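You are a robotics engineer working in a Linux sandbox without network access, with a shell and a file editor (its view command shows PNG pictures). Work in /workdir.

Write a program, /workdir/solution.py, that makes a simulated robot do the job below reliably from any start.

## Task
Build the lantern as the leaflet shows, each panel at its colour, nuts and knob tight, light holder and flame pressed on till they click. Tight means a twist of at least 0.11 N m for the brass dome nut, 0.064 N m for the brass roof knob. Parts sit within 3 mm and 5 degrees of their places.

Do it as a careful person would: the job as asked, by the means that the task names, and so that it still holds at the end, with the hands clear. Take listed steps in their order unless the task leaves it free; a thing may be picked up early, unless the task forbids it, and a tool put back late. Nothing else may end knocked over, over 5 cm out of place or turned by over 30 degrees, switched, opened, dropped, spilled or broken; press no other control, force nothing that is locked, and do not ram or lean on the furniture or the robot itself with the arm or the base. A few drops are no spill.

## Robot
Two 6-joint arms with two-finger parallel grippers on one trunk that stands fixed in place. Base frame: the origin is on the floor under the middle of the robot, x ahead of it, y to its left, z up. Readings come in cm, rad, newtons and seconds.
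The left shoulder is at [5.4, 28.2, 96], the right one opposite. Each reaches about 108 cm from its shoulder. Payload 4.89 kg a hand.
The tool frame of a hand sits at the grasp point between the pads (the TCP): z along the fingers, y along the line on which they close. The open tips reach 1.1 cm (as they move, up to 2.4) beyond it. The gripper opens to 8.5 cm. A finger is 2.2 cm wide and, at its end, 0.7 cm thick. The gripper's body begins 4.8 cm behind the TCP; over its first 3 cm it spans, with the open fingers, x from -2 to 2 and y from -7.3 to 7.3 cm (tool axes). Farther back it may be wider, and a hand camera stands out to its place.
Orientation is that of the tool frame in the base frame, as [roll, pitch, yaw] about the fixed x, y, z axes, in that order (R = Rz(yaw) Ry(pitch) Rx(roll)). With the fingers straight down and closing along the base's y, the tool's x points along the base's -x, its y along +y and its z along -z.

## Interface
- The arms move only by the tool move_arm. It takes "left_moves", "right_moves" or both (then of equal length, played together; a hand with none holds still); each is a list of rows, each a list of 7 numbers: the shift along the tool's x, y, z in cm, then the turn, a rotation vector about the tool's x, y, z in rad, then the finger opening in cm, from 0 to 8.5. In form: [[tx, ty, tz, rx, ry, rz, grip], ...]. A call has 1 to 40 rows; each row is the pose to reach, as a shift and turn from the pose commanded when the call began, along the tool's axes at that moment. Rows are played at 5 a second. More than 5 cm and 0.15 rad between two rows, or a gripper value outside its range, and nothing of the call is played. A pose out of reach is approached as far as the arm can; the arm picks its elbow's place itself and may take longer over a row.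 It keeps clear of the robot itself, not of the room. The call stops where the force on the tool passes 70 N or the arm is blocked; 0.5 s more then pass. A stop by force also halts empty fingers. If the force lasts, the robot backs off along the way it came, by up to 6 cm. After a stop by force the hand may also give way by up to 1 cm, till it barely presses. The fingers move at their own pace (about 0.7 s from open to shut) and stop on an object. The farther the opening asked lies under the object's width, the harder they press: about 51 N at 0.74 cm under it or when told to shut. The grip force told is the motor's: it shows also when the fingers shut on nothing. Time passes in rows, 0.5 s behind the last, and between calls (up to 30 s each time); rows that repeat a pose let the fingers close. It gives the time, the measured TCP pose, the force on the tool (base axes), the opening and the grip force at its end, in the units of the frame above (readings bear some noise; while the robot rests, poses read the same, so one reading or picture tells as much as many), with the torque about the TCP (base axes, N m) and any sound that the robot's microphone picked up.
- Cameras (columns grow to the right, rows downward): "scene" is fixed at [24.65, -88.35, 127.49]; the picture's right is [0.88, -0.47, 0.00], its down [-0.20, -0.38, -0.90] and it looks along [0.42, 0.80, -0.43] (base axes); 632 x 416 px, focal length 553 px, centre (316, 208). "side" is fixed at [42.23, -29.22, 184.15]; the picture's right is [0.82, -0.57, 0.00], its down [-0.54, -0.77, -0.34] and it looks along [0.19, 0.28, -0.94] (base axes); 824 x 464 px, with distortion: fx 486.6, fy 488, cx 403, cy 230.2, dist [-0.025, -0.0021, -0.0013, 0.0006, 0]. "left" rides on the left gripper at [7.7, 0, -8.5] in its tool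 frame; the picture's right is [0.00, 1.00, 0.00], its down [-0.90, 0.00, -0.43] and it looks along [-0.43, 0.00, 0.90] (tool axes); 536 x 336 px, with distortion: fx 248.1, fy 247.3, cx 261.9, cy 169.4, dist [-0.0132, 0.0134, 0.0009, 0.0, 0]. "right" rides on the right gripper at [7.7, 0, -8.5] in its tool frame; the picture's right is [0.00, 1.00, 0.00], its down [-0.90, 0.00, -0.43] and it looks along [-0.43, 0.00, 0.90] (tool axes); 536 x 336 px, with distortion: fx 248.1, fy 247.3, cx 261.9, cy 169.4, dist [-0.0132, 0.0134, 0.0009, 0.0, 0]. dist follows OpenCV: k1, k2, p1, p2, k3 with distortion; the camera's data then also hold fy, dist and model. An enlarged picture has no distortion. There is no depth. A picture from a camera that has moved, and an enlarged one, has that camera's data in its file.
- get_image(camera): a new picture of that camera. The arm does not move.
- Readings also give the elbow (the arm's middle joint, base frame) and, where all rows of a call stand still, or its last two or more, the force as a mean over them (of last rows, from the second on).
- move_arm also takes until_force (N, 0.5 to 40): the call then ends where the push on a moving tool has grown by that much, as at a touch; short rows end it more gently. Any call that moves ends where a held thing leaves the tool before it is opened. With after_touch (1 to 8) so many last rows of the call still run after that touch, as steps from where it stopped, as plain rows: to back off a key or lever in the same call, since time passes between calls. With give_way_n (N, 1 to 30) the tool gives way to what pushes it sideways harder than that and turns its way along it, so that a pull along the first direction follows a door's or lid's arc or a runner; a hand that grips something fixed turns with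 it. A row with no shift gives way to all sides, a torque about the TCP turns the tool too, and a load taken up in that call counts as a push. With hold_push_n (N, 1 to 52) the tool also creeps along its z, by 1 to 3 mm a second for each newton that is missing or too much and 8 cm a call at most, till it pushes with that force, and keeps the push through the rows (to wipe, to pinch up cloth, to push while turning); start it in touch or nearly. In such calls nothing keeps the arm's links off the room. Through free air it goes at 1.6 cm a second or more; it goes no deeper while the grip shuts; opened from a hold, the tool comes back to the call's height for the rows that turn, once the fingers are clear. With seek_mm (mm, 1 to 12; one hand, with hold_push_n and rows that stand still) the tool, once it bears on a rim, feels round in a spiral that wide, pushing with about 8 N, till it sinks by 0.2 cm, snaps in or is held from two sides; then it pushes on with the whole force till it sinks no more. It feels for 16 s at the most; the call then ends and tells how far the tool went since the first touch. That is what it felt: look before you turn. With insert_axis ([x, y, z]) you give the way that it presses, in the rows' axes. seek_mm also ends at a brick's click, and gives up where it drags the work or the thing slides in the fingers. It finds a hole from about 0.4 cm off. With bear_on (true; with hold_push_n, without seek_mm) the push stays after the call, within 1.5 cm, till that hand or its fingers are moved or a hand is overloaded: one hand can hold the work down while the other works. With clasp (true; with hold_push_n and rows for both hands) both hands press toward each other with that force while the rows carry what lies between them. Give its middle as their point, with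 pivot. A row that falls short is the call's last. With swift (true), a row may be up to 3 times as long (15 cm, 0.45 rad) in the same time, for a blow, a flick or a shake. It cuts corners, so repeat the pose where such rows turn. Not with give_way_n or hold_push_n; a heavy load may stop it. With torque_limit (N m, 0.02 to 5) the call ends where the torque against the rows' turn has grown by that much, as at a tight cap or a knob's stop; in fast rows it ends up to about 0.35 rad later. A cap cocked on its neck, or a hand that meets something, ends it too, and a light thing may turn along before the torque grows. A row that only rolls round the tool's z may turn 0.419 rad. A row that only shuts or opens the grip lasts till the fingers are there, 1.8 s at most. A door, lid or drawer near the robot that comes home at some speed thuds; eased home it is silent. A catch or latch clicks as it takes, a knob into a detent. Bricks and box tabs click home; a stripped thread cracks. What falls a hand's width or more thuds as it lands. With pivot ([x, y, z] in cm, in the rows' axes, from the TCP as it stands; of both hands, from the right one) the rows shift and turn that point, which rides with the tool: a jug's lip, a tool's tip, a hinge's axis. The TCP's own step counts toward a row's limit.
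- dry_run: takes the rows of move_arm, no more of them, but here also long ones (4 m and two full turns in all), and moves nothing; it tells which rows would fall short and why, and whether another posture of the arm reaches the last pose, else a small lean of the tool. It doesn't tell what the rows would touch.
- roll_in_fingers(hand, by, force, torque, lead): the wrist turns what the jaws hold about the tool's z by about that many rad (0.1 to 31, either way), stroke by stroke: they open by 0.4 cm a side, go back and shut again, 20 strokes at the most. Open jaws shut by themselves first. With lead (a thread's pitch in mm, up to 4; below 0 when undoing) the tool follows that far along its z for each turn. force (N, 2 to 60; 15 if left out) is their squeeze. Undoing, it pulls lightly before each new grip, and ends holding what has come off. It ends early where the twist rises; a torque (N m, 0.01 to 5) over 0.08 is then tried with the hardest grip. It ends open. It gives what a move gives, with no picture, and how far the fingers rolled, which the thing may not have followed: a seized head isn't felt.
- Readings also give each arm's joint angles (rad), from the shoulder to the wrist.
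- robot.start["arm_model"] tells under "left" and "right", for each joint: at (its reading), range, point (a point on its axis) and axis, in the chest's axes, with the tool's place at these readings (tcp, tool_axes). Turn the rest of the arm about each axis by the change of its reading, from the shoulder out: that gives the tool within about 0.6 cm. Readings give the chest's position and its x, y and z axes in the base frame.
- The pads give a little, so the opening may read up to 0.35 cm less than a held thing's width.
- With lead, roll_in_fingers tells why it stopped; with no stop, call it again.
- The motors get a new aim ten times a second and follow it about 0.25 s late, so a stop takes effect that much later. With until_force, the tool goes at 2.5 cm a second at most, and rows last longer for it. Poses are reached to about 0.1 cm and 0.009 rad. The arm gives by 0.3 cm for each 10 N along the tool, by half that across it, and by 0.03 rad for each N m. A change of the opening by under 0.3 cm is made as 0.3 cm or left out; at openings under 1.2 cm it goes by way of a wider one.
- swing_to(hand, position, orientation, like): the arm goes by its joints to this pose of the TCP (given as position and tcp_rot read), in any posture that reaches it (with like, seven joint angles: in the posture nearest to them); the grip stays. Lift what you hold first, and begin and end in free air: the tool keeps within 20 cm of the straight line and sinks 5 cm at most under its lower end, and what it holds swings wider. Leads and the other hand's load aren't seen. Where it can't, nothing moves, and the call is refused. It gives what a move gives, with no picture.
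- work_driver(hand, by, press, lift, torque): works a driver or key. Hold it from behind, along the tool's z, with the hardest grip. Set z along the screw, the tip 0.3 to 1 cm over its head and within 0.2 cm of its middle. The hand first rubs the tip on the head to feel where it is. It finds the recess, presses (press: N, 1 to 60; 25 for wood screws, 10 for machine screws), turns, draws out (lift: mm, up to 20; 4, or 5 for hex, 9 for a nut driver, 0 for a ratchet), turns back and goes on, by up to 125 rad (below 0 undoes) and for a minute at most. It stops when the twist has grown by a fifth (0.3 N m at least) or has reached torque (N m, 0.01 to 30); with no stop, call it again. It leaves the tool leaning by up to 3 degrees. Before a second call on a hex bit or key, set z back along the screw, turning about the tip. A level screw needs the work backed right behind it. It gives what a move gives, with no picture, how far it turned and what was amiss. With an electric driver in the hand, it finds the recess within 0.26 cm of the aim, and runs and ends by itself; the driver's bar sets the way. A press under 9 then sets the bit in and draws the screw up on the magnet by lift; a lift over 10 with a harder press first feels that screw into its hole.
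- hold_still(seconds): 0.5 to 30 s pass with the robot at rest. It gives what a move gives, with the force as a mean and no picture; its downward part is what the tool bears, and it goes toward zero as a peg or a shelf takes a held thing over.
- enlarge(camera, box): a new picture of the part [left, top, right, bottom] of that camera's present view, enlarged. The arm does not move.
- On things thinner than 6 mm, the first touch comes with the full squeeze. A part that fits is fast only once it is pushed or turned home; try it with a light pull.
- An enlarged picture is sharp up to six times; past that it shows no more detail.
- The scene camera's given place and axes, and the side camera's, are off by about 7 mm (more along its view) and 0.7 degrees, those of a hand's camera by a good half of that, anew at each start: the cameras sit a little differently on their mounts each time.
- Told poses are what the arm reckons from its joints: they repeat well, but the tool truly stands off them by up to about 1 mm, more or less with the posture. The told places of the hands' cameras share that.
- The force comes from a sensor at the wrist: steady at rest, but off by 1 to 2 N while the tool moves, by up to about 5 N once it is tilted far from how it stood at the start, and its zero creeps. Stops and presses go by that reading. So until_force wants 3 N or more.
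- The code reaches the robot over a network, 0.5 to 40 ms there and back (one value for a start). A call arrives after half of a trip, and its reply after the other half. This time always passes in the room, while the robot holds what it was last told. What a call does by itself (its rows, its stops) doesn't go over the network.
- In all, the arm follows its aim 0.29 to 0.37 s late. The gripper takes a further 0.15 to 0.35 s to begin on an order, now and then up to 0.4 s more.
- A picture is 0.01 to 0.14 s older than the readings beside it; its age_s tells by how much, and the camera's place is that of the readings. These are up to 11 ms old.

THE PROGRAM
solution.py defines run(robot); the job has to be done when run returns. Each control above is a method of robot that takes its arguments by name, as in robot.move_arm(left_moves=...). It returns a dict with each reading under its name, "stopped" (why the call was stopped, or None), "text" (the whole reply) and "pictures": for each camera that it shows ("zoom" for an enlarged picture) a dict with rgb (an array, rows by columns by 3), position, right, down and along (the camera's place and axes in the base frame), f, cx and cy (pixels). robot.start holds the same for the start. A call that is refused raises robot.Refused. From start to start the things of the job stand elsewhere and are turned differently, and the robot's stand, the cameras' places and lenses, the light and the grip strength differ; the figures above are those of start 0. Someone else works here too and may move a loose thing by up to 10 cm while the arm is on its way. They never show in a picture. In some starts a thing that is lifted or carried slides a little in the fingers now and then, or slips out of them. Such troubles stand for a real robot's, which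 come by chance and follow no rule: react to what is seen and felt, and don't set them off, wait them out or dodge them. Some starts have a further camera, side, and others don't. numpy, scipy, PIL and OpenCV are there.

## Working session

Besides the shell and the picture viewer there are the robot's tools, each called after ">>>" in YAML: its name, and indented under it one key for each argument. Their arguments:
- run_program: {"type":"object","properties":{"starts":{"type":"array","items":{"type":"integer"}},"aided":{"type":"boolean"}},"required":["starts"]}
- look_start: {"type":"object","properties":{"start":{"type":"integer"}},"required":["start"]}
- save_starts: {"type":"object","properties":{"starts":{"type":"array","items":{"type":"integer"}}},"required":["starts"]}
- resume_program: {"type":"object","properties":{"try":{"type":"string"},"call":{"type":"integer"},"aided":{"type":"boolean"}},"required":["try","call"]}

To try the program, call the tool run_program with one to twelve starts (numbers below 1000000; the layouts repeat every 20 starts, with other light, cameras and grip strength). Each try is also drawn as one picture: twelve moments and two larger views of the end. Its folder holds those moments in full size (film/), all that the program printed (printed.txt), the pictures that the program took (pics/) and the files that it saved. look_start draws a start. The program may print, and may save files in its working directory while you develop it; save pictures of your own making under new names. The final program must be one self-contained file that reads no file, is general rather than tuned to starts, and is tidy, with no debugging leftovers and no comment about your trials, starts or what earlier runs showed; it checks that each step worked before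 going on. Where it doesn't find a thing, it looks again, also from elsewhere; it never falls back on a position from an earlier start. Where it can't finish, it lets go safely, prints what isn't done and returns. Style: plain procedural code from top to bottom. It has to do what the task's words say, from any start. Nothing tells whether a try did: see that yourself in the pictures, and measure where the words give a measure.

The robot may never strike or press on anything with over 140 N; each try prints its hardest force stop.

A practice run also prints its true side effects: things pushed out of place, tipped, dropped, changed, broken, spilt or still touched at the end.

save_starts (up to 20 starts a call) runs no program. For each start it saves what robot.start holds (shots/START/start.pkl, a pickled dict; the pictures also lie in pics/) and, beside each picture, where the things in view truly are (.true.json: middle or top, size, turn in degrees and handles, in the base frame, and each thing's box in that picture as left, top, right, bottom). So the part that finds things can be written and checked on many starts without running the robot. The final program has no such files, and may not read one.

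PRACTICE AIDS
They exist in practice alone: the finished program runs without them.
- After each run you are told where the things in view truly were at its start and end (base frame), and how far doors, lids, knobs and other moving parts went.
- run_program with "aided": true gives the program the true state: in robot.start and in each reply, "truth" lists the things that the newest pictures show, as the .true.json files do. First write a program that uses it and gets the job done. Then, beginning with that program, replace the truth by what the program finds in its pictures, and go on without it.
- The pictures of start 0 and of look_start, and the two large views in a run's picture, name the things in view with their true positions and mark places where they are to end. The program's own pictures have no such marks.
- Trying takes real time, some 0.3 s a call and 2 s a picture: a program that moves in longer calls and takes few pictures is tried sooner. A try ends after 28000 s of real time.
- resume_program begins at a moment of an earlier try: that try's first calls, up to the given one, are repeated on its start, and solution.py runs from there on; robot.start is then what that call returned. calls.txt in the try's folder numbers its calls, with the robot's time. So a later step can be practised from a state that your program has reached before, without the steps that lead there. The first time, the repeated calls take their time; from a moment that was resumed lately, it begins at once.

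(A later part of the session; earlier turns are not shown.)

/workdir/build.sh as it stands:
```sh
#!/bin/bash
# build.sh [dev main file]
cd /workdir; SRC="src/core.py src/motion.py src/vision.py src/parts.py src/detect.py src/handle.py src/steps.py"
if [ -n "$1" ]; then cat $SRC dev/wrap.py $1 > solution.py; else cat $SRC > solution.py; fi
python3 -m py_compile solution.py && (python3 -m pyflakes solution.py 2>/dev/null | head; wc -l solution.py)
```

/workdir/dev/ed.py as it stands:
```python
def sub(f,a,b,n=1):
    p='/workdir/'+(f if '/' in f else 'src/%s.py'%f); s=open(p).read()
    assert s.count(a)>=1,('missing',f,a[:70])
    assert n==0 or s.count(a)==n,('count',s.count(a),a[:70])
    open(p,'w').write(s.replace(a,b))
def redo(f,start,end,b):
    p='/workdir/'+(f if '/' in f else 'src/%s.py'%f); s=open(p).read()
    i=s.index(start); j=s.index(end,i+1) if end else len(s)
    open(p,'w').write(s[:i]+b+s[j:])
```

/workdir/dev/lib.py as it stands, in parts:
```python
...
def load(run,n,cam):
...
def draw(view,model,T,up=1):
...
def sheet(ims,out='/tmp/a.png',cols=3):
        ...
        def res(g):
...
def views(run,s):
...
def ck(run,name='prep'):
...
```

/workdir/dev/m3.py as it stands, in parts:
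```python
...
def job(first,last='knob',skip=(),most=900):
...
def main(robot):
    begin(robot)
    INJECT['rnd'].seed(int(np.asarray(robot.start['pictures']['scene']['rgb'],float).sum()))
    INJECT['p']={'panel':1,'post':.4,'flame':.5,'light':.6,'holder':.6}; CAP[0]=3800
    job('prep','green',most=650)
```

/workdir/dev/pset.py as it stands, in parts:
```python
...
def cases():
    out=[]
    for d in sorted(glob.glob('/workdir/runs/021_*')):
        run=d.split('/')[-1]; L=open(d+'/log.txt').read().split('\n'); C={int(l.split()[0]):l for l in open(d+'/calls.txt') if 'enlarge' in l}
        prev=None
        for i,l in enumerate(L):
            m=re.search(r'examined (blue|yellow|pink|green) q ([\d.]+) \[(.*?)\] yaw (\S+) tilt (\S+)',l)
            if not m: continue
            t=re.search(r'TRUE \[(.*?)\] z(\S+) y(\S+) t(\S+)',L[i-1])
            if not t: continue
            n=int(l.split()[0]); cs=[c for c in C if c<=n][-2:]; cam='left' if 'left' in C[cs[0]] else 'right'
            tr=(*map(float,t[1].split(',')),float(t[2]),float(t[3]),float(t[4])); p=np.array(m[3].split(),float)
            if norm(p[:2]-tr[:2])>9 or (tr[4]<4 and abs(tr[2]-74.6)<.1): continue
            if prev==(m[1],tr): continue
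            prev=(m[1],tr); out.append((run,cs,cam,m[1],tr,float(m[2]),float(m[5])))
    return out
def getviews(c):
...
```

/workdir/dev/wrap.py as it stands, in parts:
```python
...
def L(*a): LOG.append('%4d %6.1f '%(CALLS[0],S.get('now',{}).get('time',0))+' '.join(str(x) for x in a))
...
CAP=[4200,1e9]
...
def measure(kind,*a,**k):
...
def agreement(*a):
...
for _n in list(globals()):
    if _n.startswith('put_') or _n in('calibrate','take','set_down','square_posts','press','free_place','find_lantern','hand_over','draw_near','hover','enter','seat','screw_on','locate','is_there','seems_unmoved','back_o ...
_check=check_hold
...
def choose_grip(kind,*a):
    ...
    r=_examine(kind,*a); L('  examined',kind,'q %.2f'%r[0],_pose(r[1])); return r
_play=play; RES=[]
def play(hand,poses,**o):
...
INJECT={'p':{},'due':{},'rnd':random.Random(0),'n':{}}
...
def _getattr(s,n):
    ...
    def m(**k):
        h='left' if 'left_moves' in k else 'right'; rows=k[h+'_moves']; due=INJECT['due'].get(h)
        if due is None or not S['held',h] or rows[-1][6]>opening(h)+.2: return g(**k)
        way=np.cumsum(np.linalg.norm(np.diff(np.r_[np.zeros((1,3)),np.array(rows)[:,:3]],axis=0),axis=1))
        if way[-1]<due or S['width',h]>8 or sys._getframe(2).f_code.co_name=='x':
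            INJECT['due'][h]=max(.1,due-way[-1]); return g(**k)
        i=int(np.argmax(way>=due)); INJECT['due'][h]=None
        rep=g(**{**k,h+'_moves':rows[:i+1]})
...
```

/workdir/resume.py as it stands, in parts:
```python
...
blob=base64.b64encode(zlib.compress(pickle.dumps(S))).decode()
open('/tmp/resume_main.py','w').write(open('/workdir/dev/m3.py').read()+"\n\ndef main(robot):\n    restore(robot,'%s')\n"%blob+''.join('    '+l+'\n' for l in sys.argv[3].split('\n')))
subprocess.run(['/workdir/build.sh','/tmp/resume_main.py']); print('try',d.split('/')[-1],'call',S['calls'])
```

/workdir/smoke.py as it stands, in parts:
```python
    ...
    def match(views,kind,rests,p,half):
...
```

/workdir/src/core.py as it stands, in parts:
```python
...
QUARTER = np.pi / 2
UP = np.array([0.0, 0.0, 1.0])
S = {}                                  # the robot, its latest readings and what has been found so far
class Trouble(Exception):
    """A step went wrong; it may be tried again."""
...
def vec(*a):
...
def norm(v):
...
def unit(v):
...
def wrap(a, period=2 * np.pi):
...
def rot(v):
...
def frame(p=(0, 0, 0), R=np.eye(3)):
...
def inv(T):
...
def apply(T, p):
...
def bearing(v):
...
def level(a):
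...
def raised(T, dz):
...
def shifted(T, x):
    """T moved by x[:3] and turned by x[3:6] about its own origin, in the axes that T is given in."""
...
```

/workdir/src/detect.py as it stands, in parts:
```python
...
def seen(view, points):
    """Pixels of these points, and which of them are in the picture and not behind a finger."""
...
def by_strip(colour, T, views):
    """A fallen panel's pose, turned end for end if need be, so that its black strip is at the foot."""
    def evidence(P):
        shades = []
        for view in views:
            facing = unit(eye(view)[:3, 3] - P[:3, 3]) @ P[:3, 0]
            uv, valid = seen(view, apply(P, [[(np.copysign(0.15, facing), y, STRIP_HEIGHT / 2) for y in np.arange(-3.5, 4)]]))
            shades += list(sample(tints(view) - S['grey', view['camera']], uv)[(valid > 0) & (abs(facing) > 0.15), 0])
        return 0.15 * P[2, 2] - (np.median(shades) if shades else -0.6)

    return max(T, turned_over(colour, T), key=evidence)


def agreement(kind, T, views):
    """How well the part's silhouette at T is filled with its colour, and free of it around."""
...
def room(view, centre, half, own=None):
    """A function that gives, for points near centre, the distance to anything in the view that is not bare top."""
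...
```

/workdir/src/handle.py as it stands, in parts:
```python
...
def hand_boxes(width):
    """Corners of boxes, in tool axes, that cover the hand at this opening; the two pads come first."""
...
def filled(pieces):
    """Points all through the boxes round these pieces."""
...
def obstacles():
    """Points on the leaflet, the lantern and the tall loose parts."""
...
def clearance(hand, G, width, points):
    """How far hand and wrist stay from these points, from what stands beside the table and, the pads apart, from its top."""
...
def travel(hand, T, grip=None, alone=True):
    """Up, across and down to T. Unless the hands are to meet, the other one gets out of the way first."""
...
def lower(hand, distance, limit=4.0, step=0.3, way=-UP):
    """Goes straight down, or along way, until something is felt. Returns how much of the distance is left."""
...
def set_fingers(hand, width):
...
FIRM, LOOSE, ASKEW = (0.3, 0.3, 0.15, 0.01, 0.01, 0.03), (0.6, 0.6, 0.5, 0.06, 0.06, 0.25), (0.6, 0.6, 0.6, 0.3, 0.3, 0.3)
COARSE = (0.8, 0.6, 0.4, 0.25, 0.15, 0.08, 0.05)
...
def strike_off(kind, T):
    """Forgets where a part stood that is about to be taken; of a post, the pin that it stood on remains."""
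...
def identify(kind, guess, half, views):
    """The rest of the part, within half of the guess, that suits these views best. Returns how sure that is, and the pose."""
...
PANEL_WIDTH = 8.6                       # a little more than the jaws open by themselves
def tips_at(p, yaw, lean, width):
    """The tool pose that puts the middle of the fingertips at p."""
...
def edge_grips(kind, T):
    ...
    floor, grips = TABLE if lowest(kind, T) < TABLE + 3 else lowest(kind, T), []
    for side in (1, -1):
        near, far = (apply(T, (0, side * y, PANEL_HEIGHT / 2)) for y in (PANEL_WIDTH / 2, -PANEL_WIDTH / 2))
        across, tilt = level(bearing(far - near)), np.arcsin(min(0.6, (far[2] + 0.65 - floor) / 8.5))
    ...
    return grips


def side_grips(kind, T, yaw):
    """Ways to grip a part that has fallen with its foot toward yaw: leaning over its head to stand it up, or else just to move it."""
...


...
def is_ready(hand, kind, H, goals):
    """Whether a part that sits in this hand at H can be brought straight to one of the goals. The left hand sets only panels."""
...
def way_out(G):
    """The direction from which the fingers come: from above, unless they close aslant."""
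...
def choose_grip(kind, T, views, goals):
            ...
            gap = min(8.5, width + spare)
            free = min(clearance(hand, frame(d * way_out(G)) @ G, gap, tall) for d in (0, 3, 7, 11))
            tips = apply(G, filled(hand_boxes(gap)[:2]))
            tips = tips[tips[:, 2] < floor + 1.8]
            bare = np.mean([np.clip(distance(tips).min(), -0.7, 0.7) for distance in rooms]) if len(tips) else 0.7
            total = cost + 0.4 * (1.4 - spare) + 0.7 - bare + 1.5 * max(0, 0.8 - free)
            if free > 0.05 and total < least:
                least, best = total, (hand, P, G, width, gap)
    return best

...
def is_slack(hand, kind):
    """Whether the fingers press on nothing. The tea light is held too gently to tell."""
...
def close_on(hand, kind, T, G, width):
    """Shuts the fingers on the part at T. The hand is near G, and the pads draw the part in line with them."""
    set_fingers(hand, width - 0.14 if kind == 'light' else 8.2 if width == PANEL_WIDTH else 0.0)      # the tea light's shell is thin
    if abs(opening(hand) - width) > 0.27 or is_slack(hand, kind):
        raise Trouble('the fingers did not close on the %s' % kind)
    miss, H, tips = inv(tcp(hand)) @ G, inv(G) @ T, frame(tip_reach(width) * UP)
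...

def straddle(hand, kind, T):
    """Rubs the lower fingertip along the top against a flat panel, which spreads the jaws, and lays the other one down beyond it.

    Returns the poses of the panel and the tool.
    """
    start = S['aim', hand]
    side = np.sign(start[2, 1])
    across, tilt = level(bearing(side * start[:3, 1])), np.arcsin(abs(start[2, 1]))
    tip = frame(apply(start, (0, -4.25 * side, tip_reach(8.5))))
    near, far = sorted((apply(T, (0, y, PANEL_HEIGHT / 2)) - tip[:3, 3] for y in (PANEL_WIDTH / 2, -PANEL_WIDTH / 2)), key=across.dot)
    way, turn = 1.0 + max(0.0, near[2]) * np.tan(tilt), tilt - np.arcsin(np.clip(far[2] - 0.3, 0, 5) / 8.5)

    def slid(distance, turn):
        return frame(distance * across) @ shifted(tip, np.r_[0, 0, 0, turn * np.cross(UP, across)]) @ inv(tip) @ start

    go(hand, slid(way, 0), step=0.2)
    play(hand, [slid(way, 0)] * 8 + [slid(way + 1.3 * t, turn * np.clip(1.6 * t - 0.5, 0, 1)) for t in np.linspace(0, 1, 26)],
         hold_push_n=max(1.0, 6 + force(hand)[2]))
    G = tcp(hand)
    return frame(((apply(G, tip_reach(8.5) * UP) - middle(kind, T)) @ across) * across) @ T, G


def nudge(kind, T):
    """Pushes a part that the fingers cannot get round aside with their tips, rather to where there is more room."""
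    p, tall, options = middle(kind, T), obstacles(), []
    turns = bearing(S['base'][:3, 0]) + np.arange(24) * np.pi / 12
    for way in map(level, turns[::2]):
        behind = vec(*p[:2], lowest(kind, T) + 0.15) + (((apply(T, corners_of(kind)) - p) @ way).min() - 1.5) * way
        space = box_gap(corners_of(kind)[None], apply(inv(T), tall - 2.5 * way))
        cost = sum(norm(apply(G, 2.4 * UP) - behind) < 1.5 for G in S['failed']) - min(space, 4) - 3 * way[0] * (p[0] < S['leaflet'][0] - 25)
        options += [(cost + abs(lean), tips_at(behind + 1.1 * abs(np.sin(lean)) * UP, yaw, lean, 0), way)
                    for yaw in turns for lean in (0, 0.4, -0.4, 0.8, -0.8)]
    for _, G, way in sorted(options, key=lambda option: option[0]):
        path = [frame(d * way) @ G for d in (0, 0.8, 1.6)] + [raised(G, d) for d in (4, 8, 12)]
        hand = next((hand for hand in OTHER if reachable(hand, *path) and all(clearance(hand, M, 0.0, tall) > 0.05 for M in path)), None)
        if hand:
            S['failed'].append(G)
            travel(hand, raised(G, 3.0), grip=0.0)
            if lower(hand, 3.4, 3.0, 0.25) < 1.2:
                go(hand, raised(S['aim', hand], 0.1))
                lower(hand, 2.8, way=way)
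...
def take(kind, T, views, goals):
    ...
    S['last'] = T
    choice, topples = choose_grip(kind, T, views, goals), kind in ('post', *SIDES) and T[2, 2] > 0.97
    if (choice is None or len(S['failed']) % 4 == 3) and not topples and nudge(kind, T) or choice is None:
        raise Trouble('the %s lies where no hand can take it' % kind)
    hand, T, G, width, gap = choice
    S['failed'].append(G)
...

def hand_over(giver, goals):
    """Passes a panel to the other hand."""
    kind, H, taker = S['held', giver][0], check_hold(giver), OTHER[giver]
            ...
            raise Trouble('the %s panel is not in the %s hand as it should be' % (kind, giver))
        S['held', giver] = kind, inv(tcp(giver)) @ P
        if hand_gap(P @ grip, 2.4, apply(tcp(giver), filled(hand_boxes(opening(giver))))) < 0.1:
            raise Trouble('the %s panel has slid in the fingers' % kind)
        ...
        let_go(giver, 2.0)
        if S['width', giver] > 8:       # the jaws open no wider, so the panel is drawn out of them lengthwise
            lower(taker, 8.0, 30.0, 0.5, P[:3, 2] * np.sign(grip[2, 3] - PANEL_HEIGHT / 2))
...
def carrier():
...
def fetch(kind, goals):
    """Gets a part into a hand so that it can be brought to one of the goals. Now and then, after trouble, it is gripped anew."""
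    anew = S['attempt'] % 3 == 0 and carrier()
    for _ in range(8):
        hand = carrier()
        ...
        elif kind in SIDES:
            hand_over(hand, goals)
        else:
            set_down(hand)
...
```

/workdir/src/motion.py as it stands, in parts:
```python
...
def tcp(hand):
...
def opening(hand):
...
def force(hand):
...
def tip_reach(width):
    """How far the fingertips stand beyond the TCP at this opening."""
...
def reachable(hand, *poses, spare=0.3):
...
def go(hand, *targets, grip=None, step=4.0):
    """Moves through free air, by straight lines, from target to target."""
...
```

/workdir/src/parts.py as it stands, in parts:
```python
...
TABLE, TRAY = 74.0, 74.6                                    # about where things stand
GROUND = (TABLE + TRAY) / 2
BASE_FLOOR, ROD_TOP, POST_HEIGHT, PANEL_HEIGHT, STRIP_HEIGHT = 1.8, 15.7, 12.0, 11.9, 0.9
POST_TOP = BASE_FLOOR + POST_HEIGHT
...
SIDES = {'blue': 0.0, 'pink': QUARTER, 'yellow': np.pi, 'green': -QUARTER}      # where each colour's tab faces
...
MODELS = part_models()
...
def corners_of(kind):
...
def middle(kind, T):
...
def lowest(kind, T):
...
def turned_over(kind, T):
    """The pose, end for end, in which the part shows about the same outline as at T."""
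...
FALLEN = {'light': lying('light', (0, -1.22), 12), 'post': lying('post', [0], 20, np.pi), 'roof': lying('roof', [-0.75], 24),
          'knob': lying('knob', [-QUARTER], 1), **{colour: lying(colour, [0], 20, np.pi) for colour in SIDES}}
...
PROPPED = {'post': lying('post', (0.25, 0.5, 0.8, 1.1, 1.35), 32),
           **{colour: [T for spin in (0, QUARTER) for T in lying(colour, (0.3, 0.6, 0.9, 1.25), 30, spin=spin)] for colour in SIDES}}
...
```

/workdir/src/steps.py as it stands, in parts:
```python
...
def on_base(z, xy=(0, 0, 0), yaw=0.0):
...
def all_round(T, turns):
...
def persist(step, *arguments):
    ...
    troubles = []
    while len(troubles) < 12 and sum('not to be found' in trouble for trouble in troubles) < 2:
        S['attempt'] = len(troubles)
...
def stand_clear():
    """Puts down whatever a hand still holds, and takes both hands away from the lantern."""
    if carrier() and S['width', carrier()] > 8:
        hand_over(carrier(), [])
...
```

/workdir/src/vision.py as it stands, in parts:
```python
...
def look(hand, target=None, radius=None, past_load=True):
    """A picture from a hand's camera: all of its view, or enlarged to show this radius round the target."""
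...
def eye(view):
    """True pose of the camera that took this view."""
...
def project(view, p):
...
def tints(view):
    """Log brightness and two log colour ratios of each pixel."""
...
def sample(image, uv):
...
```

View /tmp/a.png

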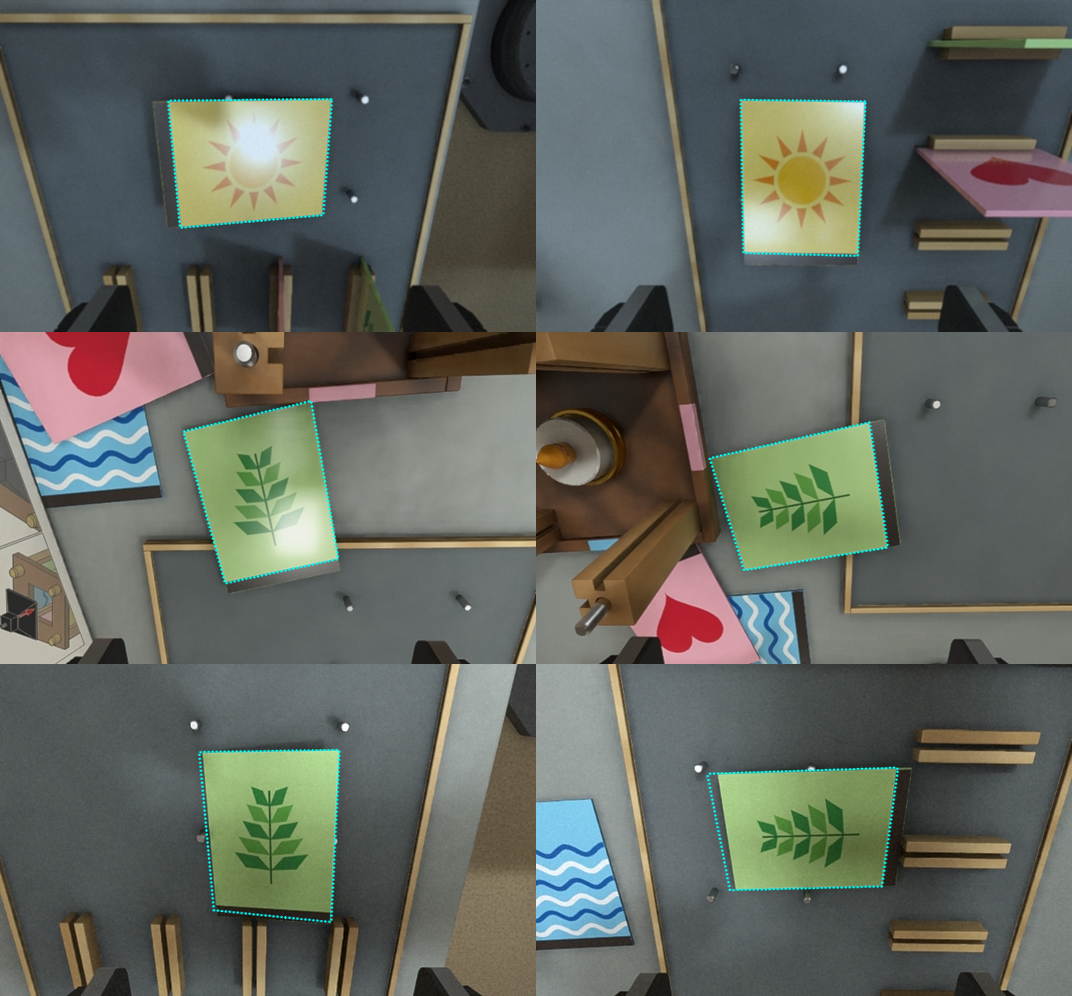

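```bash
cd /workdir && cat > /tmp/t.py <<'E'
__name__='x'
exec(open('/workdir/dev/pset.py').read())
R=pickle.load(open('/tmp/pset.pkl','rb'))
def feats(P,views):
    d,s,ch=[],[],[]
    for view in views:
        facing = unit(eye(view)[:3, 3] - P[:3, 3]) @ P[:3, 0]
        if abs(facing)<.15: continue
        uv, valid = seen(view, apply(P, [[(np.copysign(0.15, facing), y, z) for y in np.arange(-4, 4.1,.5)] for z in (.6,.3,-.3)]))
        t=sample(tints(view) - S['grey', view['camera']], uv)[:,valid.min(0)>0]
        d+=list(t[0,:,0]); s+=list(np.linalg.norm((t[1]-t[2])*(1,2,2),axis=1)-np.linalg.norm((t[1]-t[0])*(1,2,2),axis=1)); ch+=list(np.linalg.norm(t[0,:,1:],axis=1))
    return (np.median(d),np.percentile(s,35),np.median(ch)) if d else (0,0,0)
for k,(c,T) in enumerate(R):
    V=getviews(c); kind=c[3]
    q0=measure(kind,T,V,ASKEW,(.05,))[0]
    tr=[measure(kind,raised(T,dz),V,ASKEW,COARSE[2:]) for dz in (-.4,0,.4)]
    sh,T=max(tr,key=lambda t:t[0])
    ends=sorted([T,turned_over(kind,T)],key=lambda P:norm(middle(kind,P)[:2]-c[4][:2]))
    print(k,kind[:2],'sh %.2f>%.2f'%(q0,sh),'low %.1f'%lowest(kind,T),'right d%.2f s%.2f c%.2f'%feats(ends[0],V),'| wrong d%.2f s%.2f c%.2f'%feats(ends[1],V))
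E
python3 /tmp/t.py | awk '{printf "%s   ", $0; if (NR%2==0) print ""}' | sed 's/right//g;s/wrong//g'
```

```text
0 bl sh 0.97>0.97 low 74.0  d-0.93 s0.80 c0.13 |  d-0.11 s-0.04 c0.01   1 bl sh 0.90>0.90 low 74.1  d-0.93 s0.82 c0.14 |  d-0.08 s-0.02 c0.01   
2 bl sh 0.92>0.92 low 74.0  d-0.88 s0.77 c0.13 |  d-0.05 s-0.04 c0.01   3 bl sh 0.95>0.95 low 74.1  d-0.87 s0.80 c0.13 |  d-0.02 s-0.02 c0.01   
4 bl sh 0.94>0.94 low 74.1  d-0.93 s0.81 c0.13 |  d-0.09 s-0.04 c0.01   5 pi sh 1.00>1.00 low 74.0  d-0.79 s0.54 c0.12 |  d-0.04 s0.45 c0.02   
6 gr sh 1.00>1.00 low 74.7  d-1.28 s0.42 c0.23 |  d-0.72 s-0.04 c0.04   7 gr sh 0.66>0.66 low 75.2  d-1.29 s0.04 c0.24 |  d-0.39 s-0.07 c0.04   
8 gr sh 0.67>0.67 low 75.1  d-1.25 s0.03 c0.23 |  d-0.33 s-0.06 c0.04   9 gr sh 0.68>0.68 low 75.2  d-1.18 s0.07 c0.22 |  d-0.33 s-0.06 c0.04   
10 gr sh 0.63>0.63 low 75.1  d-1.22 s0.01 c0.23 |  d-0.33 s-0.04 c0.04   11 gr sh 0.67>0.67 low 75.1  d-1.25 s-0.01 c0.23 |  d-0.34 s-0.05 c0.04   
12 bl sh 1.00>1.00 low 74.3  d-0.98 s0.39 c0.10 |  d-0.34 s-0.03 c0.01   13 bl sh 1.00>1.00 low 74.3  d-1.00 s0.52 c0.12 |  d-0.33 s-0.04 c0.01   
14 bl sh 1.00>1.00 low 74.3  d-1.00 s0.56 c0.11 |  d-0.33 s-0.04 c0.01   15 bl sh 1.00>1.00 low 74.3  d-0.98 s0.55 c0.11 |  d-0.28 s-0.04 c0.01   
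16 bl sh 1.00>1.00 low 74.2  d-0.98 s0.60 c0.12 |  d-0.22 s-0.04 c0.01   17 bl sh 1.00>1.00 low 74.1  d-1.03 s0.61 c0.11 |  d-0.28 s-0.04 c0.01   
18 bl sh 0.97>0.97 low 74.1  d-1.00 s0.59 c0.13 |  d-0.25 s-0.05 c0.01   19 ye sh 1.00>1.00 low 74.8  d-1.24 s0.58 c0.18 |  d-0.75 s-0.01 c0.03   
20 pi sh 0.98>0.98 low 74.7  d-1.18 s0.57 c0.19 |  d-1.05 s-0.05 c0.19   21 bl sh 0.99>0.99 low 74.8  d-1.12 s0.56 c0.16 |  d-0.64 s-0.01 c0.06   
22 bl sh 0.99>1.00 low 74.8  d-1.10 s0.55 c0.16 |  d-0.64 s-0.02 c0.06   23 bl sh 0.99>0.99 low 74.8  d-1.10 s0.58 c0.15 |  d-0.65 s-0.04 c0.06   
24 bl sh 1.00>1.00 low 74.8  d-1.16 s0.58 c0.15 |  d-0.72 s-0.03 c0.06   25 ye sh 0.99>0.99 low 74.4  d-0.55 s0.18 c0.07 |  d-0.57 s-0.03 c0.04   
26 ye sh 0.93>0.93 low 74.8  d-0.68 s0.21 c0.08 |  d-0.61 s-0.02 c0.04   27 gr sh 0.95>0.95 low 74.1  d-1.08 s0.84 c0.16 |  d-0.73 s-0.09 c0.39   
28 bl sh 0.94>0.95 low 74.8  d-0.89 s0.54 c0.07 |  d-0.52 s-0.01 c0.05   29 bl sh 0.95>0.95 low 74.5  d-1.49 s-0.01 c0.05 |  d-0.32 s-0.40 c0.30   
30 bl sh 0.96>0.97 low 76.3  d-1.32 s0.31 c0.25 |  d-0.33 s-0.70 c0.30   31 ye sh 0.88>0.88 low 74.8  d-0.92 s0.29 c0.29 |  d-0.55 s-0.01 c0.03   
32 gr sh 0.95>0.96 low 74.7  d-1.06 s0.36 c0.11 |  d-0.77 s-0.11 c0.04   33 gr sh 0.99>0.99 low 74.6  d-1.07 s0.38 c0.11 |  d-0.73 s-0.03 c0.04   
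34 bl sh 1.00>1.00 low 74.0  d-1.02 s0.85 c0.12 |  d-0.40 s-0.07 c0.01   35 pi sh 0.97>0.97 low 74.2  d-0.48 s0.15 c0.05 |  d-0.25 s0.13 c0.34   
36 pi sh 0.93>0.94 low 74.2  d-0.81 s0.12 c0.07 |  d-0.29 s0.01 c0.14   37 pi sh 0.97>0.97 low 74.2  d-1.28 s0.31 c0.13 |  d-0.26 s-0.01 c0.32   
38 pi sh 0.95>0.96 low 74.2  d-1.24 s0.38 c0.09 |  d-0.21 s0.02 c0.43   39 gr sh 1.00>0.99 low 73.8  d-0.63 s0.24 c0.07 |  d-0.68 s-0.06 c0.02   
40 bl sh 1.00>1.00 low 74.1  d-0.98 s0.73 c0.11 |  d-0.19 s-0.03 c0.01   41 bl sh 1.00>1.00 low 74.0  d-1.03 s0.80 c0.12 |  d-0.24 s-0.04 c0.01   
42 bl sh 1.00>1.00 low 74.1  d-1.03 s0.81 c0.12 |  d-0.22 s-0.04 c0.01   43 bl sh 1.00>1.00 low 74.1  d-0.99 s0.81 c0.12 |  d-0.17 s-0.04 c0.01   
44 bl sh 1.00>1.00 low 74.1  d-0.99 s0.80 c0.12 |  d-0.18 s-0.04 c0.01   45 ye sh 0.98>0.98 low 74.4  d-1.04 s0.68 c0.13 |  d-0.06 s0.02 c0.39   
46 ye sh 0.98>0.99 low 74.4  d-1.02 s0.76 c0.14 |  d-0.07 s-0.01 c0.35   47 ye sh 0.84>0.84 low 74.3  d-1.05 s0.73 c0.14 |  d0.12 s-0.01 c0.30   
48 ye sh 1.00>1.00 low 74.4  d-1.09 s0.77 c0.14 |  d-0.14 s-0.02 c0.34   49 ye sh 0.96>0.97 low 74.3  d-1.03 s0.78 c0.14 |  d0.03 s0.01 c0.28   
```

```bash
cd /workdir && cat > /tmp/t.py <<'E'
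__name__='x'
exec(open('/workdir/dev/pset.py').read())
R=pickle.load(open('/tmp/pset.pkl','rb'))
for k in (7,8,9,10,11,47,31):
    c,T=R[k]; V=getviews(c); kind=c[3]
    print(k,[ '%.2f'%measure(kind,raised(T,dz)@frame(d*UP),V,ASKEW,r)[0] for r in (COARSE[2:],COARSE[3:]) for dz,d in ((-.4,0),(.4,0),(0,.5),(0,-.5),(-.8,0))])
E
python3 /tmp/t.py
```

```text
7 ['0.66', '0.66', '0.50', '0.58', '0.64', '0.66', '0.66', '0.50', '0.58', '0.64']
8 ['0.67', '0.66', '0.50', '0.59', '0.66', '0.67', '0.66', '0.50', '0.59', '0.65']
9 ['0.68', '0.67', '0.50', '0.60', '0.67', '0.68', '0.67', '0.50', '0.59', '0.67']
10 ['0.63', '0.63', '0.49', '0.60', '0.63', '0.63', '0.63', '0.50', '0.60', '0.63']
11 ['0.67', '0.67', '0.52', '0.60', '0.65', '0.67', '0.67', '0.52', '0.60', '0.65']
47 ['0.83', '0.84', '0.52', '0.62', '0.83', '0.83', '0.84', '0.50', '0.63', '0.83']
31 ['0.88', '0.86', '0.85', '0.86', '0.89', '0.88', '0.88', '0.78', '0.80', '0.68']
```

```bash
cd /workdir && grep -E "^ ?125[0-5] " runs/021_start35/log.txt | cut -c1-150; grep -E "^ ?12(4[89]|5[0-6]) " runs/021_start35/calls.txt | cut -c1-110; ls runs/021_start35/pics | wc -l; grep -c enlarge runs/021_start35/calls.txt
```

```text
1251 2340.4   detect green z74.3 0.87(70,25)t90 0.81(67,25)t18 0.48(70,20)t90 0.35(74,25)t90 0.29(69,31)t72
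1255 2359.4   meas #378 green n2 sh 0.33 [65.54 23.61 73.85] yaw -178.7 tilt 4.4 TRUE [69.5, 25.2] z74.6 y-178.0 t90 ag 0.33
1255 2359.4   meas #379 green n2 sh 0.34 [65.54 23.61 73.82] yaw -178.6 tilt 4.5 TRUE [69.5, 25.2] z74.6 y-178.0 t90 ag 0.33
1255 2359.4   meas #380 green n2 sh 0.88 [69.71 18.37 75.46] yaw 177.9 tilt 89.4 TRUE [69.5, 25.2] z74.6 y-178.0 t90 ag 0.93
1255 2359.4   meas #381 green n2 sh 0.84 [69.7  18.38 75.5 ] yaw 178.6 tilt 89.5 TRUE [69.5, 25.2] z74.6 y-178.0 t90 ag 0.93
1255 2359.4   examined green q 1.82 [69.32 31.17 75.6 ] yaw 177.9 tilt 90.6
1255 2359.4 take green
1255 2359.4   grip left [70.6  25.26 76.43] z [-0.34 -0.01 -0.94] x [-0.03  1.   -0.  ] w 8.6 8.5
1248 2335.4 s enlarge
1249 2339.3 s move_arm
1250 2340.4 s move_arm
1251 2340.4 s enlarge
1252 2356.1 s move_arm
1253 2356.1 s enlarge
1254 2359.4 s move_arm
1255 2359.4 s enlarge
1256 2363.2 s move_arm
824
408
```

```bash
cd /workdir && cat > /tmp/t.py <<'E'
__name__='x'
exec(open('/workdir/dev/pset.py').read())
R=pickle.load(open('/tmp/pset.pkl','rb'))
c,T=R[7]; V=getviews(c); kind=c[3]
for p in ((70.5,24.2),(69.5,25.2)):
  for name,rests in (('F',FALLEN),('P',PROPPED)):
    for s,T in match(V,kind,rests[kind],vec(*p,GROUND),4.4)[:2]:
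        sh,P=measure(kind,T,V,ASKEW,COARSE); sh2,P2=measure(kind,P,V,ASKEW,COARSE)
        print(p,name,'%.2f'%s,middle(kind,T),T[2,:3],'-> %.2f'%sh,middle(kind,P),P[2,:3],'ag %.2f'%agreement(kind,P,V),'-> %.2f'%sh2)
E
python3 /tmp/t.py
```

```text
(70.5, 24.2) F 0.84 [69.3  24.8  74.45] [-1.  0.  0.] -> 0.50 [69.207 24.501 75.208] [-0.998  0.015  0.067] ag 0.90 -> 0.66
(70.5, 24.2) P 0.85 [69.3   24.5   75.714] [-0.955  0.296  0.   ] -> 0.66 [69.454 24.398 76.453] [-0.964  0.264  0.007] ag 0.88 -> 0.66
(69.5, 25.2) F 0.84 [69.5  24.6  74.45] [-1.  0.  0.] -> 0.66 [69.464 24.404 76.395] [-0.966  0.26   0.01 ] ag 0.88 -> 0.66
(69.5, 25.2) P 0.87 [69.5   24.6   75.714] [-0.955  0.296  0.   ] -> 0.66 [69.454 24.398 76.452] [-0.965  0.264  0.007] ag 0.88 -> 0.66
```

```bash
cd /workdir && cat > /tmp/e2.py <<'E'
exec(open('/workdir/dev/ed.py').read())
redo('detect',"    def evidence(P):","    return max(T, turned_over",'''    def evidence(P):
        shades = []
        for view in views:
            facing = unit(eye(view)[:3, 3] - P[:3, 3]) @ P[:3, 0]
            uv, valid = seen(view, apply(P, [[(np.copysign(0.15, facing), y, z) for y in np.arange(-4, 4.1, 0.5)] for z in (0.6, 0.3, -0.3)]))
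            shades.append(sample(tints(view) - S['grey', view['camera']], uv)[:, valid.all(0) & (abs(facing) > 0.15)] * (1, 2, 2))
        inner, outer, beyond = np.concatenate(shades, 1)
        step = np.linalg.norm(outer - beyond, axis=1) - np.linalg.norm(outer - inner, axis=1)
        shows = 2 * np.percentile(step, 35) - 0.5 * np.median(inner[:, 0]) if len(step) else 0.5
        return shows + 0.3 * P[2, 2] - 2 * max(0.0, TABLE - 0.1 - lowest(colour, P))

''')
redo('handle',"    for side in (1, -1):\n        near, far = (apply(T, (0, side * y, PANEL_HEIGHT / 2))","def side_grips",'''    for side, along in ((side, along) for side in (1, -1) for along in (0, -3, 3)):
        near, far = (apply(T, (0, side * y, PANEL_HEIGHT / 2 + along)) for y in (PANEL_WIDTH / 2, -PANEL_WIDTH / 2))
        across, tilt = level(bearing(far - near)), np.arcsin(np.clip((far[2] + 0.65 - floor) / 8.5, 0.08, 0.6))
        R = rot(tilt * np.cross(across, UP))
        centre = vec(*near[:2], floor) - 0.5 * across + R @ (4.25 * across)
        grips += [(2 * tilt + 0.3 * abs(near[2] - floor) + 0.1 * abs(along), frame(centre, R) @ tips_at((0, 0, 0), bearing(across) + a, 0, 8.5))
                  for a in (QUARTER, -QUARTER)]
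    return grips


def rubbing(T, G):
    """Tool poses that rub the lower fingertip against the flat panel at T, which spreads the jaws, and lay the other one down beyond it."""
    side = np.sign(G[2, 1])
    across, tilt = level(bearing(side * G[:3, 1])), np.arcsin(abs(G[2, 1]))
    tip = frame(apply(G, (0, -4.25 * side, tip_reach(8.5))))
    along = apply(inv(T), tip[:3, 3])[2]
    near, far = sorted((apply(T, (0, y, along)) - tip[:3, 3] for y in (PANEL_WIDTH / 2, -PANEL_WIDTH / 2)), key=across.dot)
    way, turn = 1.0 + max(0.0, near[2]) * np.tan(tilt), tilt - np.arcsin(np.clip(far[2] - 0.3, 0, 5) / 8.5)
    return [shifted(tip, np.r_[(way + 1.3 * t) * across, turn * np.clip(1.6 * t - 0.5, 0, 1) * np.cross(UP, across)]) @ inv(tip) @ G
            for t in np.linspace(0, 1, 26)]


''')
redo('handle',"            free = min(clearance(hand, frame(d * way_out(G))","            tips = tips[tips",'''            lows = [G] + (rubbing(P, G)[-1:] if width == PANEL_WIDTH else [])
            free = min(clearance(hand, frame(d * way_out(G)) @ M, gap, tall) for M in lows for d in (0, 3, 7, 11))
            tips = np.concatenate([apply(M, filled(hand_boxes(gap)[:2])) for M in lows])
''')
sub('handle',"            if free > 0.05 and total < least:","            if free > (0.3 if width == PANEL_WIDTH else 0.05) and total < least:")
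redo('handle',"    set_fingers(hand, width - 0.14 if kind","        raise Trouble('the fingers did not close",'''    for squeeze in (8.2, 7.9, 7.6) if width == PANEL_WIDTH else [width - 0.14 if kind == 'light' else 0.0]:      # the tea light's shell is thin
        set_fingers(hand, squeeze)
        if S['now'][hand + '_gripper_force'] > 15:
            break
    if abs(opening(hand) - width) > (0.8 if width == PANEL_WIDTH else 0.27) or is_slack(hand, kind):
''')
redo('handle',"def straddle(hand, kind, T):","def nudge(kind, T):",'''def straddle(hand, kind, T):
    """Gets the fingers round a flat panel's edges. Returns the poses of the panel and the tool."""
    poses = rubbing(T, S['aim', hand])
    go(hand, poses[0], step=0.2)
    play(hand, poses[:1] * 8 + poses, hold_push_n=max(1.0, 6 + force(hand)[2]))
    G = tcp(hand)
    across = level(bearing(G[:3, 1]))
    return frame(((apply(G, tip_reach(8.5) * UP) - middle(kind, T)) @ across) * across) @ T, G


def hand_with_room(path, width, tall):
    """A hand that can follow these tool poses, coming down to the first and going up from the last, or None."""
    poses = path + [raised(G, d) for G in (path[0], path[-1]) for d in (4, 8, 12)]
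    return next((hand for hand in ('right', 'left') if reachable(hand, *poses) and all(clearance(hand, G, width, tall) > 0.05 for G in poses)), None)


def drag(kind, T, views):
    """Draws a flat panel under the fingertips over bare top, toward the open table in front of the lantern."""
    p, tall, body = middle(kind, T), obstacles(), apply(T, filled([corners_of(kind)]))
    rooms = [room(view, p, 22, (kind, T)) for view in views + [look(views[0]['camera'])]]
    turns, options = bearing(S['base'][:3, 0]) + np.arange(24) * np.pi / 12, []
    for shift in (d * level(a) for a in turns for d in (3.5, 7)):
        depths = [np.maximum(0, -np.max([distance(body + t * shift) for distance in rooms], 0)).mean() for t in (0.3, 0.7, 1.15)]
        cost = 12 * sum(depths) + max(0, 10 - np.linalg.norm(tall - p - shift - 7 * UP, axis=1).min()) \\
            + 0.15 * norm(np.abs(p + shift - S['leaflet'] + (26.5, 0, 0))[:2] - (0, 13)) + max(0, S['leaflet'][0] - 28 - p[0] - shift[0])
        for q in apply(T, [(0, y, z) for y in (-2.8, 0, 2.8) for z in (2, 6, 10)]):
            tried = sum(norm(apply(G, 2.4 * UP) - q - shift) < 2.5 for G in S['failed'])
            options.append((cost + tried + 0.3 * norm(q - p - 2 * unit(shift)) + 0.7 * (q[2] - p[2]), q + 0.15 * UP, shift))
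    for _, q, shift in sorted(options, key=lambda option: option[0])[:60]:
        for G in (tips_at(q + 1.1 * abs(np.sin(lean)) * UP, yaw, lean, 2.0) for lean in (0, 0.4, -0.4) for yaw in turns[::3]):
            hand = hand_with_room([frame(t * shift) @ G for t in (0, 0.5, 1)], 2.0, tall)
            if hand:
                S['failed'].append(frame(shift) @ G)
                travel(hand, raised(G, 3.0), grip=2.0)
                push = max(1.0, 5 + force(hand)[2])
                if lower(hand, 3.8, 3.0, 0.25) < 1.6:
                    play(hand, [frame(t * shift) @ S['aim', hand] for t in np.linspace(-0.3, 1, 30).clip(0)], hold_push_n=push)
                    S['last'] = frame(shift) @ T
                return True
    return False


''')
redo('handle',"        path = [frame(d * way) @ G for d in (0, 0.8, 1.6)]","        if hand:\n            S['failed'].append(G)\n            travel(hand, raised(G, 3.0), grip=0.0)",'''        hand = hand_with_room([frame(d * way) @ G for d in (0, 0.8, 1.6)], 0.0, tall)
''')
redo('handle',"    choice, topples = choose_grip","    hand, T, G, width, gap = choice",'''    choice, flat = choose_grip(kind, T, views, goals), kind in SIDES and abs(T[2, 0]) > 0.85
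    shift = (choice is None or len(S['failed']) % (3 if flat else 4) == 2 + (not flat)) and not (kind in ('post', *SIDES) and T[2, 2] > 0.97)
    if shift and (drag(kind, T, views) if flat else nudge(kind, T)) or choice is None:
        raise Trouble('the %s lies where no hand can take it' % kind)
''')
sub('handle',"len(S['failed']) % (3 if flat else 4) == 2 + (not flat)","(len(S['failed']) + 1) % (3 if flat else 4) == 0")
sub('handle',"S['width', giver] > 8: ","S['width', giver] > 7: ")
sub('steps',"S['width', carrier()] > 8","S['width', carrier()] > 7")
sub('handle','''def hand_over(giver, goals):
    """Passes a panel to the other hand."""''','''def hand_over(giver, goals, anyway=True):
    """Shows a panel to the other hand, which takes it over unless it may as well stay where it is."""''')
sub('handle',"""        S['held', giver] = kind, inv(tcp(giver)) @ P
        if hand_gap""","""        righted = by_strip(kind, P, views)
        S['held', giver] = kind, inv(tcp(giver)) @ righted
        if righted is not P or is_ready(giver, *S['held', giver], goals) and not anyway:
            S['failed'].pop()
            return
        if hand_gap""")
redo('handle','''    """Gets a part into a hand so that''',"    for _ in range(8):",'''    """Gets a part into a hand so that it can be brought to one of the goals. After trouble it is looked at, or now and then gripped anew."""
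    anew = carrier() and (S['attempt'] % 3 == 0 or kind in SIDES)
''')
sub('handle',"            hand_over(hand, goals)\n","            hand_over(hand, goals, S['attempt'] % 3 == 0)\n")
sub('steps',"len(troubles) < 12","len(troubles) < 16")
sub('dev/wrap.py',"'bring','nudge')","'bring','nudge','drag')")
sub('dev/wrap.py',"S['width',h]>8","S['width',h]>7")
sub('dev/wrap.py',"_play=play; RES=[]","""_strip=by_strip
def by_strip(c,T,views):
    r=_strip(c,T,views); L('  strip',sys._getframe(1).f_code.co_name,'kept' if r is T else 'FLIPPED','up %.2f'%r[2,2]); return r
_play=play; RES=[]""")
sub('dev/pset.py',"cam='left' if 'left' in C[cs[0]] else 'right'","cam={'l':'left','r':'right'}[[x.split()[1] for x in open(d+'/res.txt') if int(x.split()[0])<cs[0]][-1]]")
E
python3 /tmp/e2.py && ./build.sh && cat > /tmp/t.py <<'E'
__name__='x'
exec(open('/workdir/dev/pset.py').read())
import time
R=[]
for c in cases():
    V=getviews(c); tr=c[4]; kind=c[3]
    q,T=identify(kind,frame((tr[0]+1,tr[1]-1,GROUND)),4.4,V); R.append((c,T))
    e=norm(middle(kind,T)[:2]-tr[:2])
    if e>.25 or q<1.6: print(len(R)-1,'q %.2f err %.2f'%(q,e))
pickle.dump(R,open('/tmp/pset.pkl','wb')); print(len(R))
E
python3 /tmp/t.py
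```

```text
1902 solution.py
30 q 1.58 err 0.09
50
```

```bash
cd /workdir && cat > /tmp/t.py <<'E'
__name__='x'
exec(open('/workdir/dev/pset.py').read())
import time
R=pickle.load(open('/tmp/pset.pkl','rb')); ims=[]
class Got(Exception): pass
def travel(hand,G,**k): raise Got(hand,G)
for k in (0,2,5,6,12,15,19,20,21,25,27,28,29,30,31,32,34,35,39,40,45):
    c,T=R[k]; V=getviews(c); kind=c[3]
    try: ck(c[0],{'blue':'post3','yellow':'blue','pink':'yellow','green':'pink'}[kind])
    except Exception: pass
    S['attempt']=1; S['failed']=[]; strike_off(kind,T); look=lambda h:V[1]
    a=SIDES[kind]; goals=all_round(on_base(POST_TOP+.4,5*level(a),a),2)
    t=time.time(); ch=choose_grip(kind,T,V,goals); t1=time.time()-t
    s='%d %s rel %s t%.1f '%(k,kind[:2],(middle(kind,T)-S['base'][:3,3]).round(0),t1)
    if ch: s+='%s w%.1f z%s'%(ch[0][0],ch[3],ch[2][:3,2].round(1))
    else:
        t=time.time()
        try: s+='NONE %s'%(drag(kind,T,V) if abs(T[2,0])>.85 else nudge(kind,T))
        except Got as e:
            G=raised(e.args[1],-3); d=(S['failed'][-1]-G)[:3,3]; q=apply(G,2.4*UP); s+='drag %s by %s at %s z%s'%(e.args[0][0],d[:2].round(1),(q-middle(kind,T)).round(1),G[:3,2].round(1))
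            im=draw(V[1],MODELS[kind],inv(eye(V[1]))@frame(d)@T); cv2.arrowedLine(im,*[tuple(project(V[1],x).astype(int).tolist()) for x in (q,q+d)],(255,0,0),2); cv2.putText(im,str(k),(5,25),0,.9,(255,255,0),2); ims.append(cv2.resize(im,None,fx=.66,fy=.66))
        s+=' t%.1f'%(time.time()-t)
    print(s,flush=True)
sheet(ims,cols=3)
E
python3 /tmp/t.py
```

```text
0 bl rel [-3. 12.  0.] t0.5 drag r by [-6.3  3.1] at [-0.   0.   0.1] z[ 0.  0. -1.] t0.1
2 bl rel [-6. 11.  0.] t0.5 drag r by [-6.3  3.1] at [-0.  -0.   0.1] z[ 0.  0. -1.] t0.0
5 pi rel [-14.   7.   0.] t0.1 l w8.6 z[ 0.  -0.1 -1. ]
6 gr rel [-9. 31.  2.] t0.1 l w8.6 z[-0.5  0.  -0.9]
12 bl rel [-9. 18.  1.] t0.2 l w8.6 z[ 0.  -0.1 -1. ]
15 bl rel [-9. 13.  1.] t0.3 l w8.6 z[ 0.  -0.1 -1. ]
19 ye rel [-2. 22.  2.] t0.3 l w8.6 z[-0.   0.2 -1. ]
20 pi rel [-6. 34.  3.] t0.1 l w8.6 z[ 0.1  0.4 -0.9]
21 bl rel [-2. 25.  2.] t0.3 l w8.6 z[-0.   0.2 -1. ]
25 ye rel [-6. 32.  2.] t0.4 drag r by [-1.6 -6.8] at [-0.1 -2.8  0. ] z[ 0.  0. -1.] t0.0
27 gr rel [ 5. 13.  2.] t0.1 l w8.6 z[ 0.2  0.  -1. ]
28 bl rel [ 2. 24.  5.] t0.1 l w0.3 z[ 0.  -0.5 -0.8]
29 bl rel [ 5. 33.  6.] t0.2 r w0.3 z[ 0.5 -0.1 -0.9]
30 bl rel [-0. -6.  7.] t0.3 r w0.3 z[ 0.6  0.5 -0.6]
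31 ye rel [ 0. 24.  5.] t0.1 l w0.3 z[-0.  -0.5 -0.8]
32 gr rel [-4. 35.  2.] t0.2 l w8.6 z[-0.   0.5 -0.9]
34 bl rel [16.  8.  0.] t0.1 drag r by [-5.3  4.6] at [-3.3  3.6  0. ] z[ 0.  0. -1.] t0.1
35 pi rel [12.  9.  0.] t0.2 drag r by [-3.9  5.8] at [-1.   2.6  0.1] z[ 0.  0. -1.] t0.0
39 gr rel [ 4. 14.  1.] t0.1 l w8.6 z[-0.2 -0.  -1. ]
40 bl rel [-9. 11.  0.] t0.3 l w8.6 z[-0.1  0.1 -1. ]
45 ye rel [-3. 12.  1.] t0.4 drag r by [-1.8  3. ] at [-1.2  2.5  0.1] z[ 0.  0. -1.] t0.0
```

View /tmp/a.png

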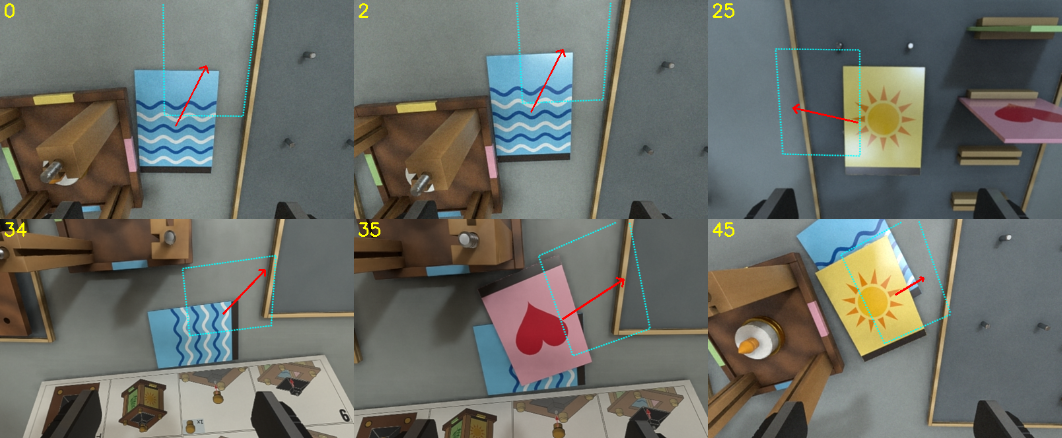

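```bash
cd /workdir && cat > /tmp/e3.py <<'E'
exec(open('/workdir/dev/ed.py').read())
sub('handle',"""        depths = [np.maximum(0, -np.max([distance(body + t * shift) for distance in rooms], 0)).mean() for t in (0.3, 0.7, 1.15)]
        cost = 12 * sum(depths) +""","""        covered = [np.mean(np.max([distance(body + t * shift) for distance in rooms], 0) < 0.5) for t in (0.3, 0.7, 1.15)]
        cost = 10 * sum(covered) +""")
sub('handle',"norm(q - p - 2 * unit(shift))","norm(q - p - 3 * unit(shift))")
sub('dev/m3.py',"""    INJECT['p']={'panel':1,'post':.4,'flame':.5,'light':.6,'holder':.6}; CAP[0]=3800
    job('prep','green',most=650)""","""    INJECT['p']={'panel':.4,'frame':.6,'nut':.45,'roof':.6,'knob':.7}; CAP[0]=5200
    job('prep','knob',skip=('light','flame'),most=650)""")
E
python3 /tmp/e3.py && python3 /tmp/t.py | grep drag && ./build.sh dev/m3.py && python3 smoke.py 0.01 4 | grep -v "not run" | tail -12
```

```text
0 bl rel [-3. 12.  0.] t0.5 drag r by [-6.9  1.3] at [-4.   0.   0.1] z[ 0.  0. -1.] t0.1
2 bl rel [-6. 11.  0.] t0.5 drag r by [-6.3  3.1] at [-4.2  2.6  0.1] z[ 0.  0. -1.] t0.0
25 ye rel [-6. 32.  2.] t0.4 drag r by [-1.7 -3.1] at [-3.9 -2.7 -1. ] z[ 0.  0. -1.] t0.0
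34 bl rel [16.  8.  0.] t0.1 drag r by [-3.4  0.7] at [-3.3  3.6  0. ] z[ 0.  0. -1.] t0.1
35 pi rel [12.  9.  0.] t0.2 drag r by [-1.1  3.3] at [-1.   2.6  0.1] z[ 0.  0. -1.] t0.0
45 ye rel [-3. 12.  1.] t0.4 drag r by [-1.   3.4] at [-1.2  2.5  0.1] z[ 0.  0. -1.] t0.0
2073 solution.py
Still running in the background as job /tmp/bash_jobs.1000/0cb75d65ca9f (pid 13775).
```

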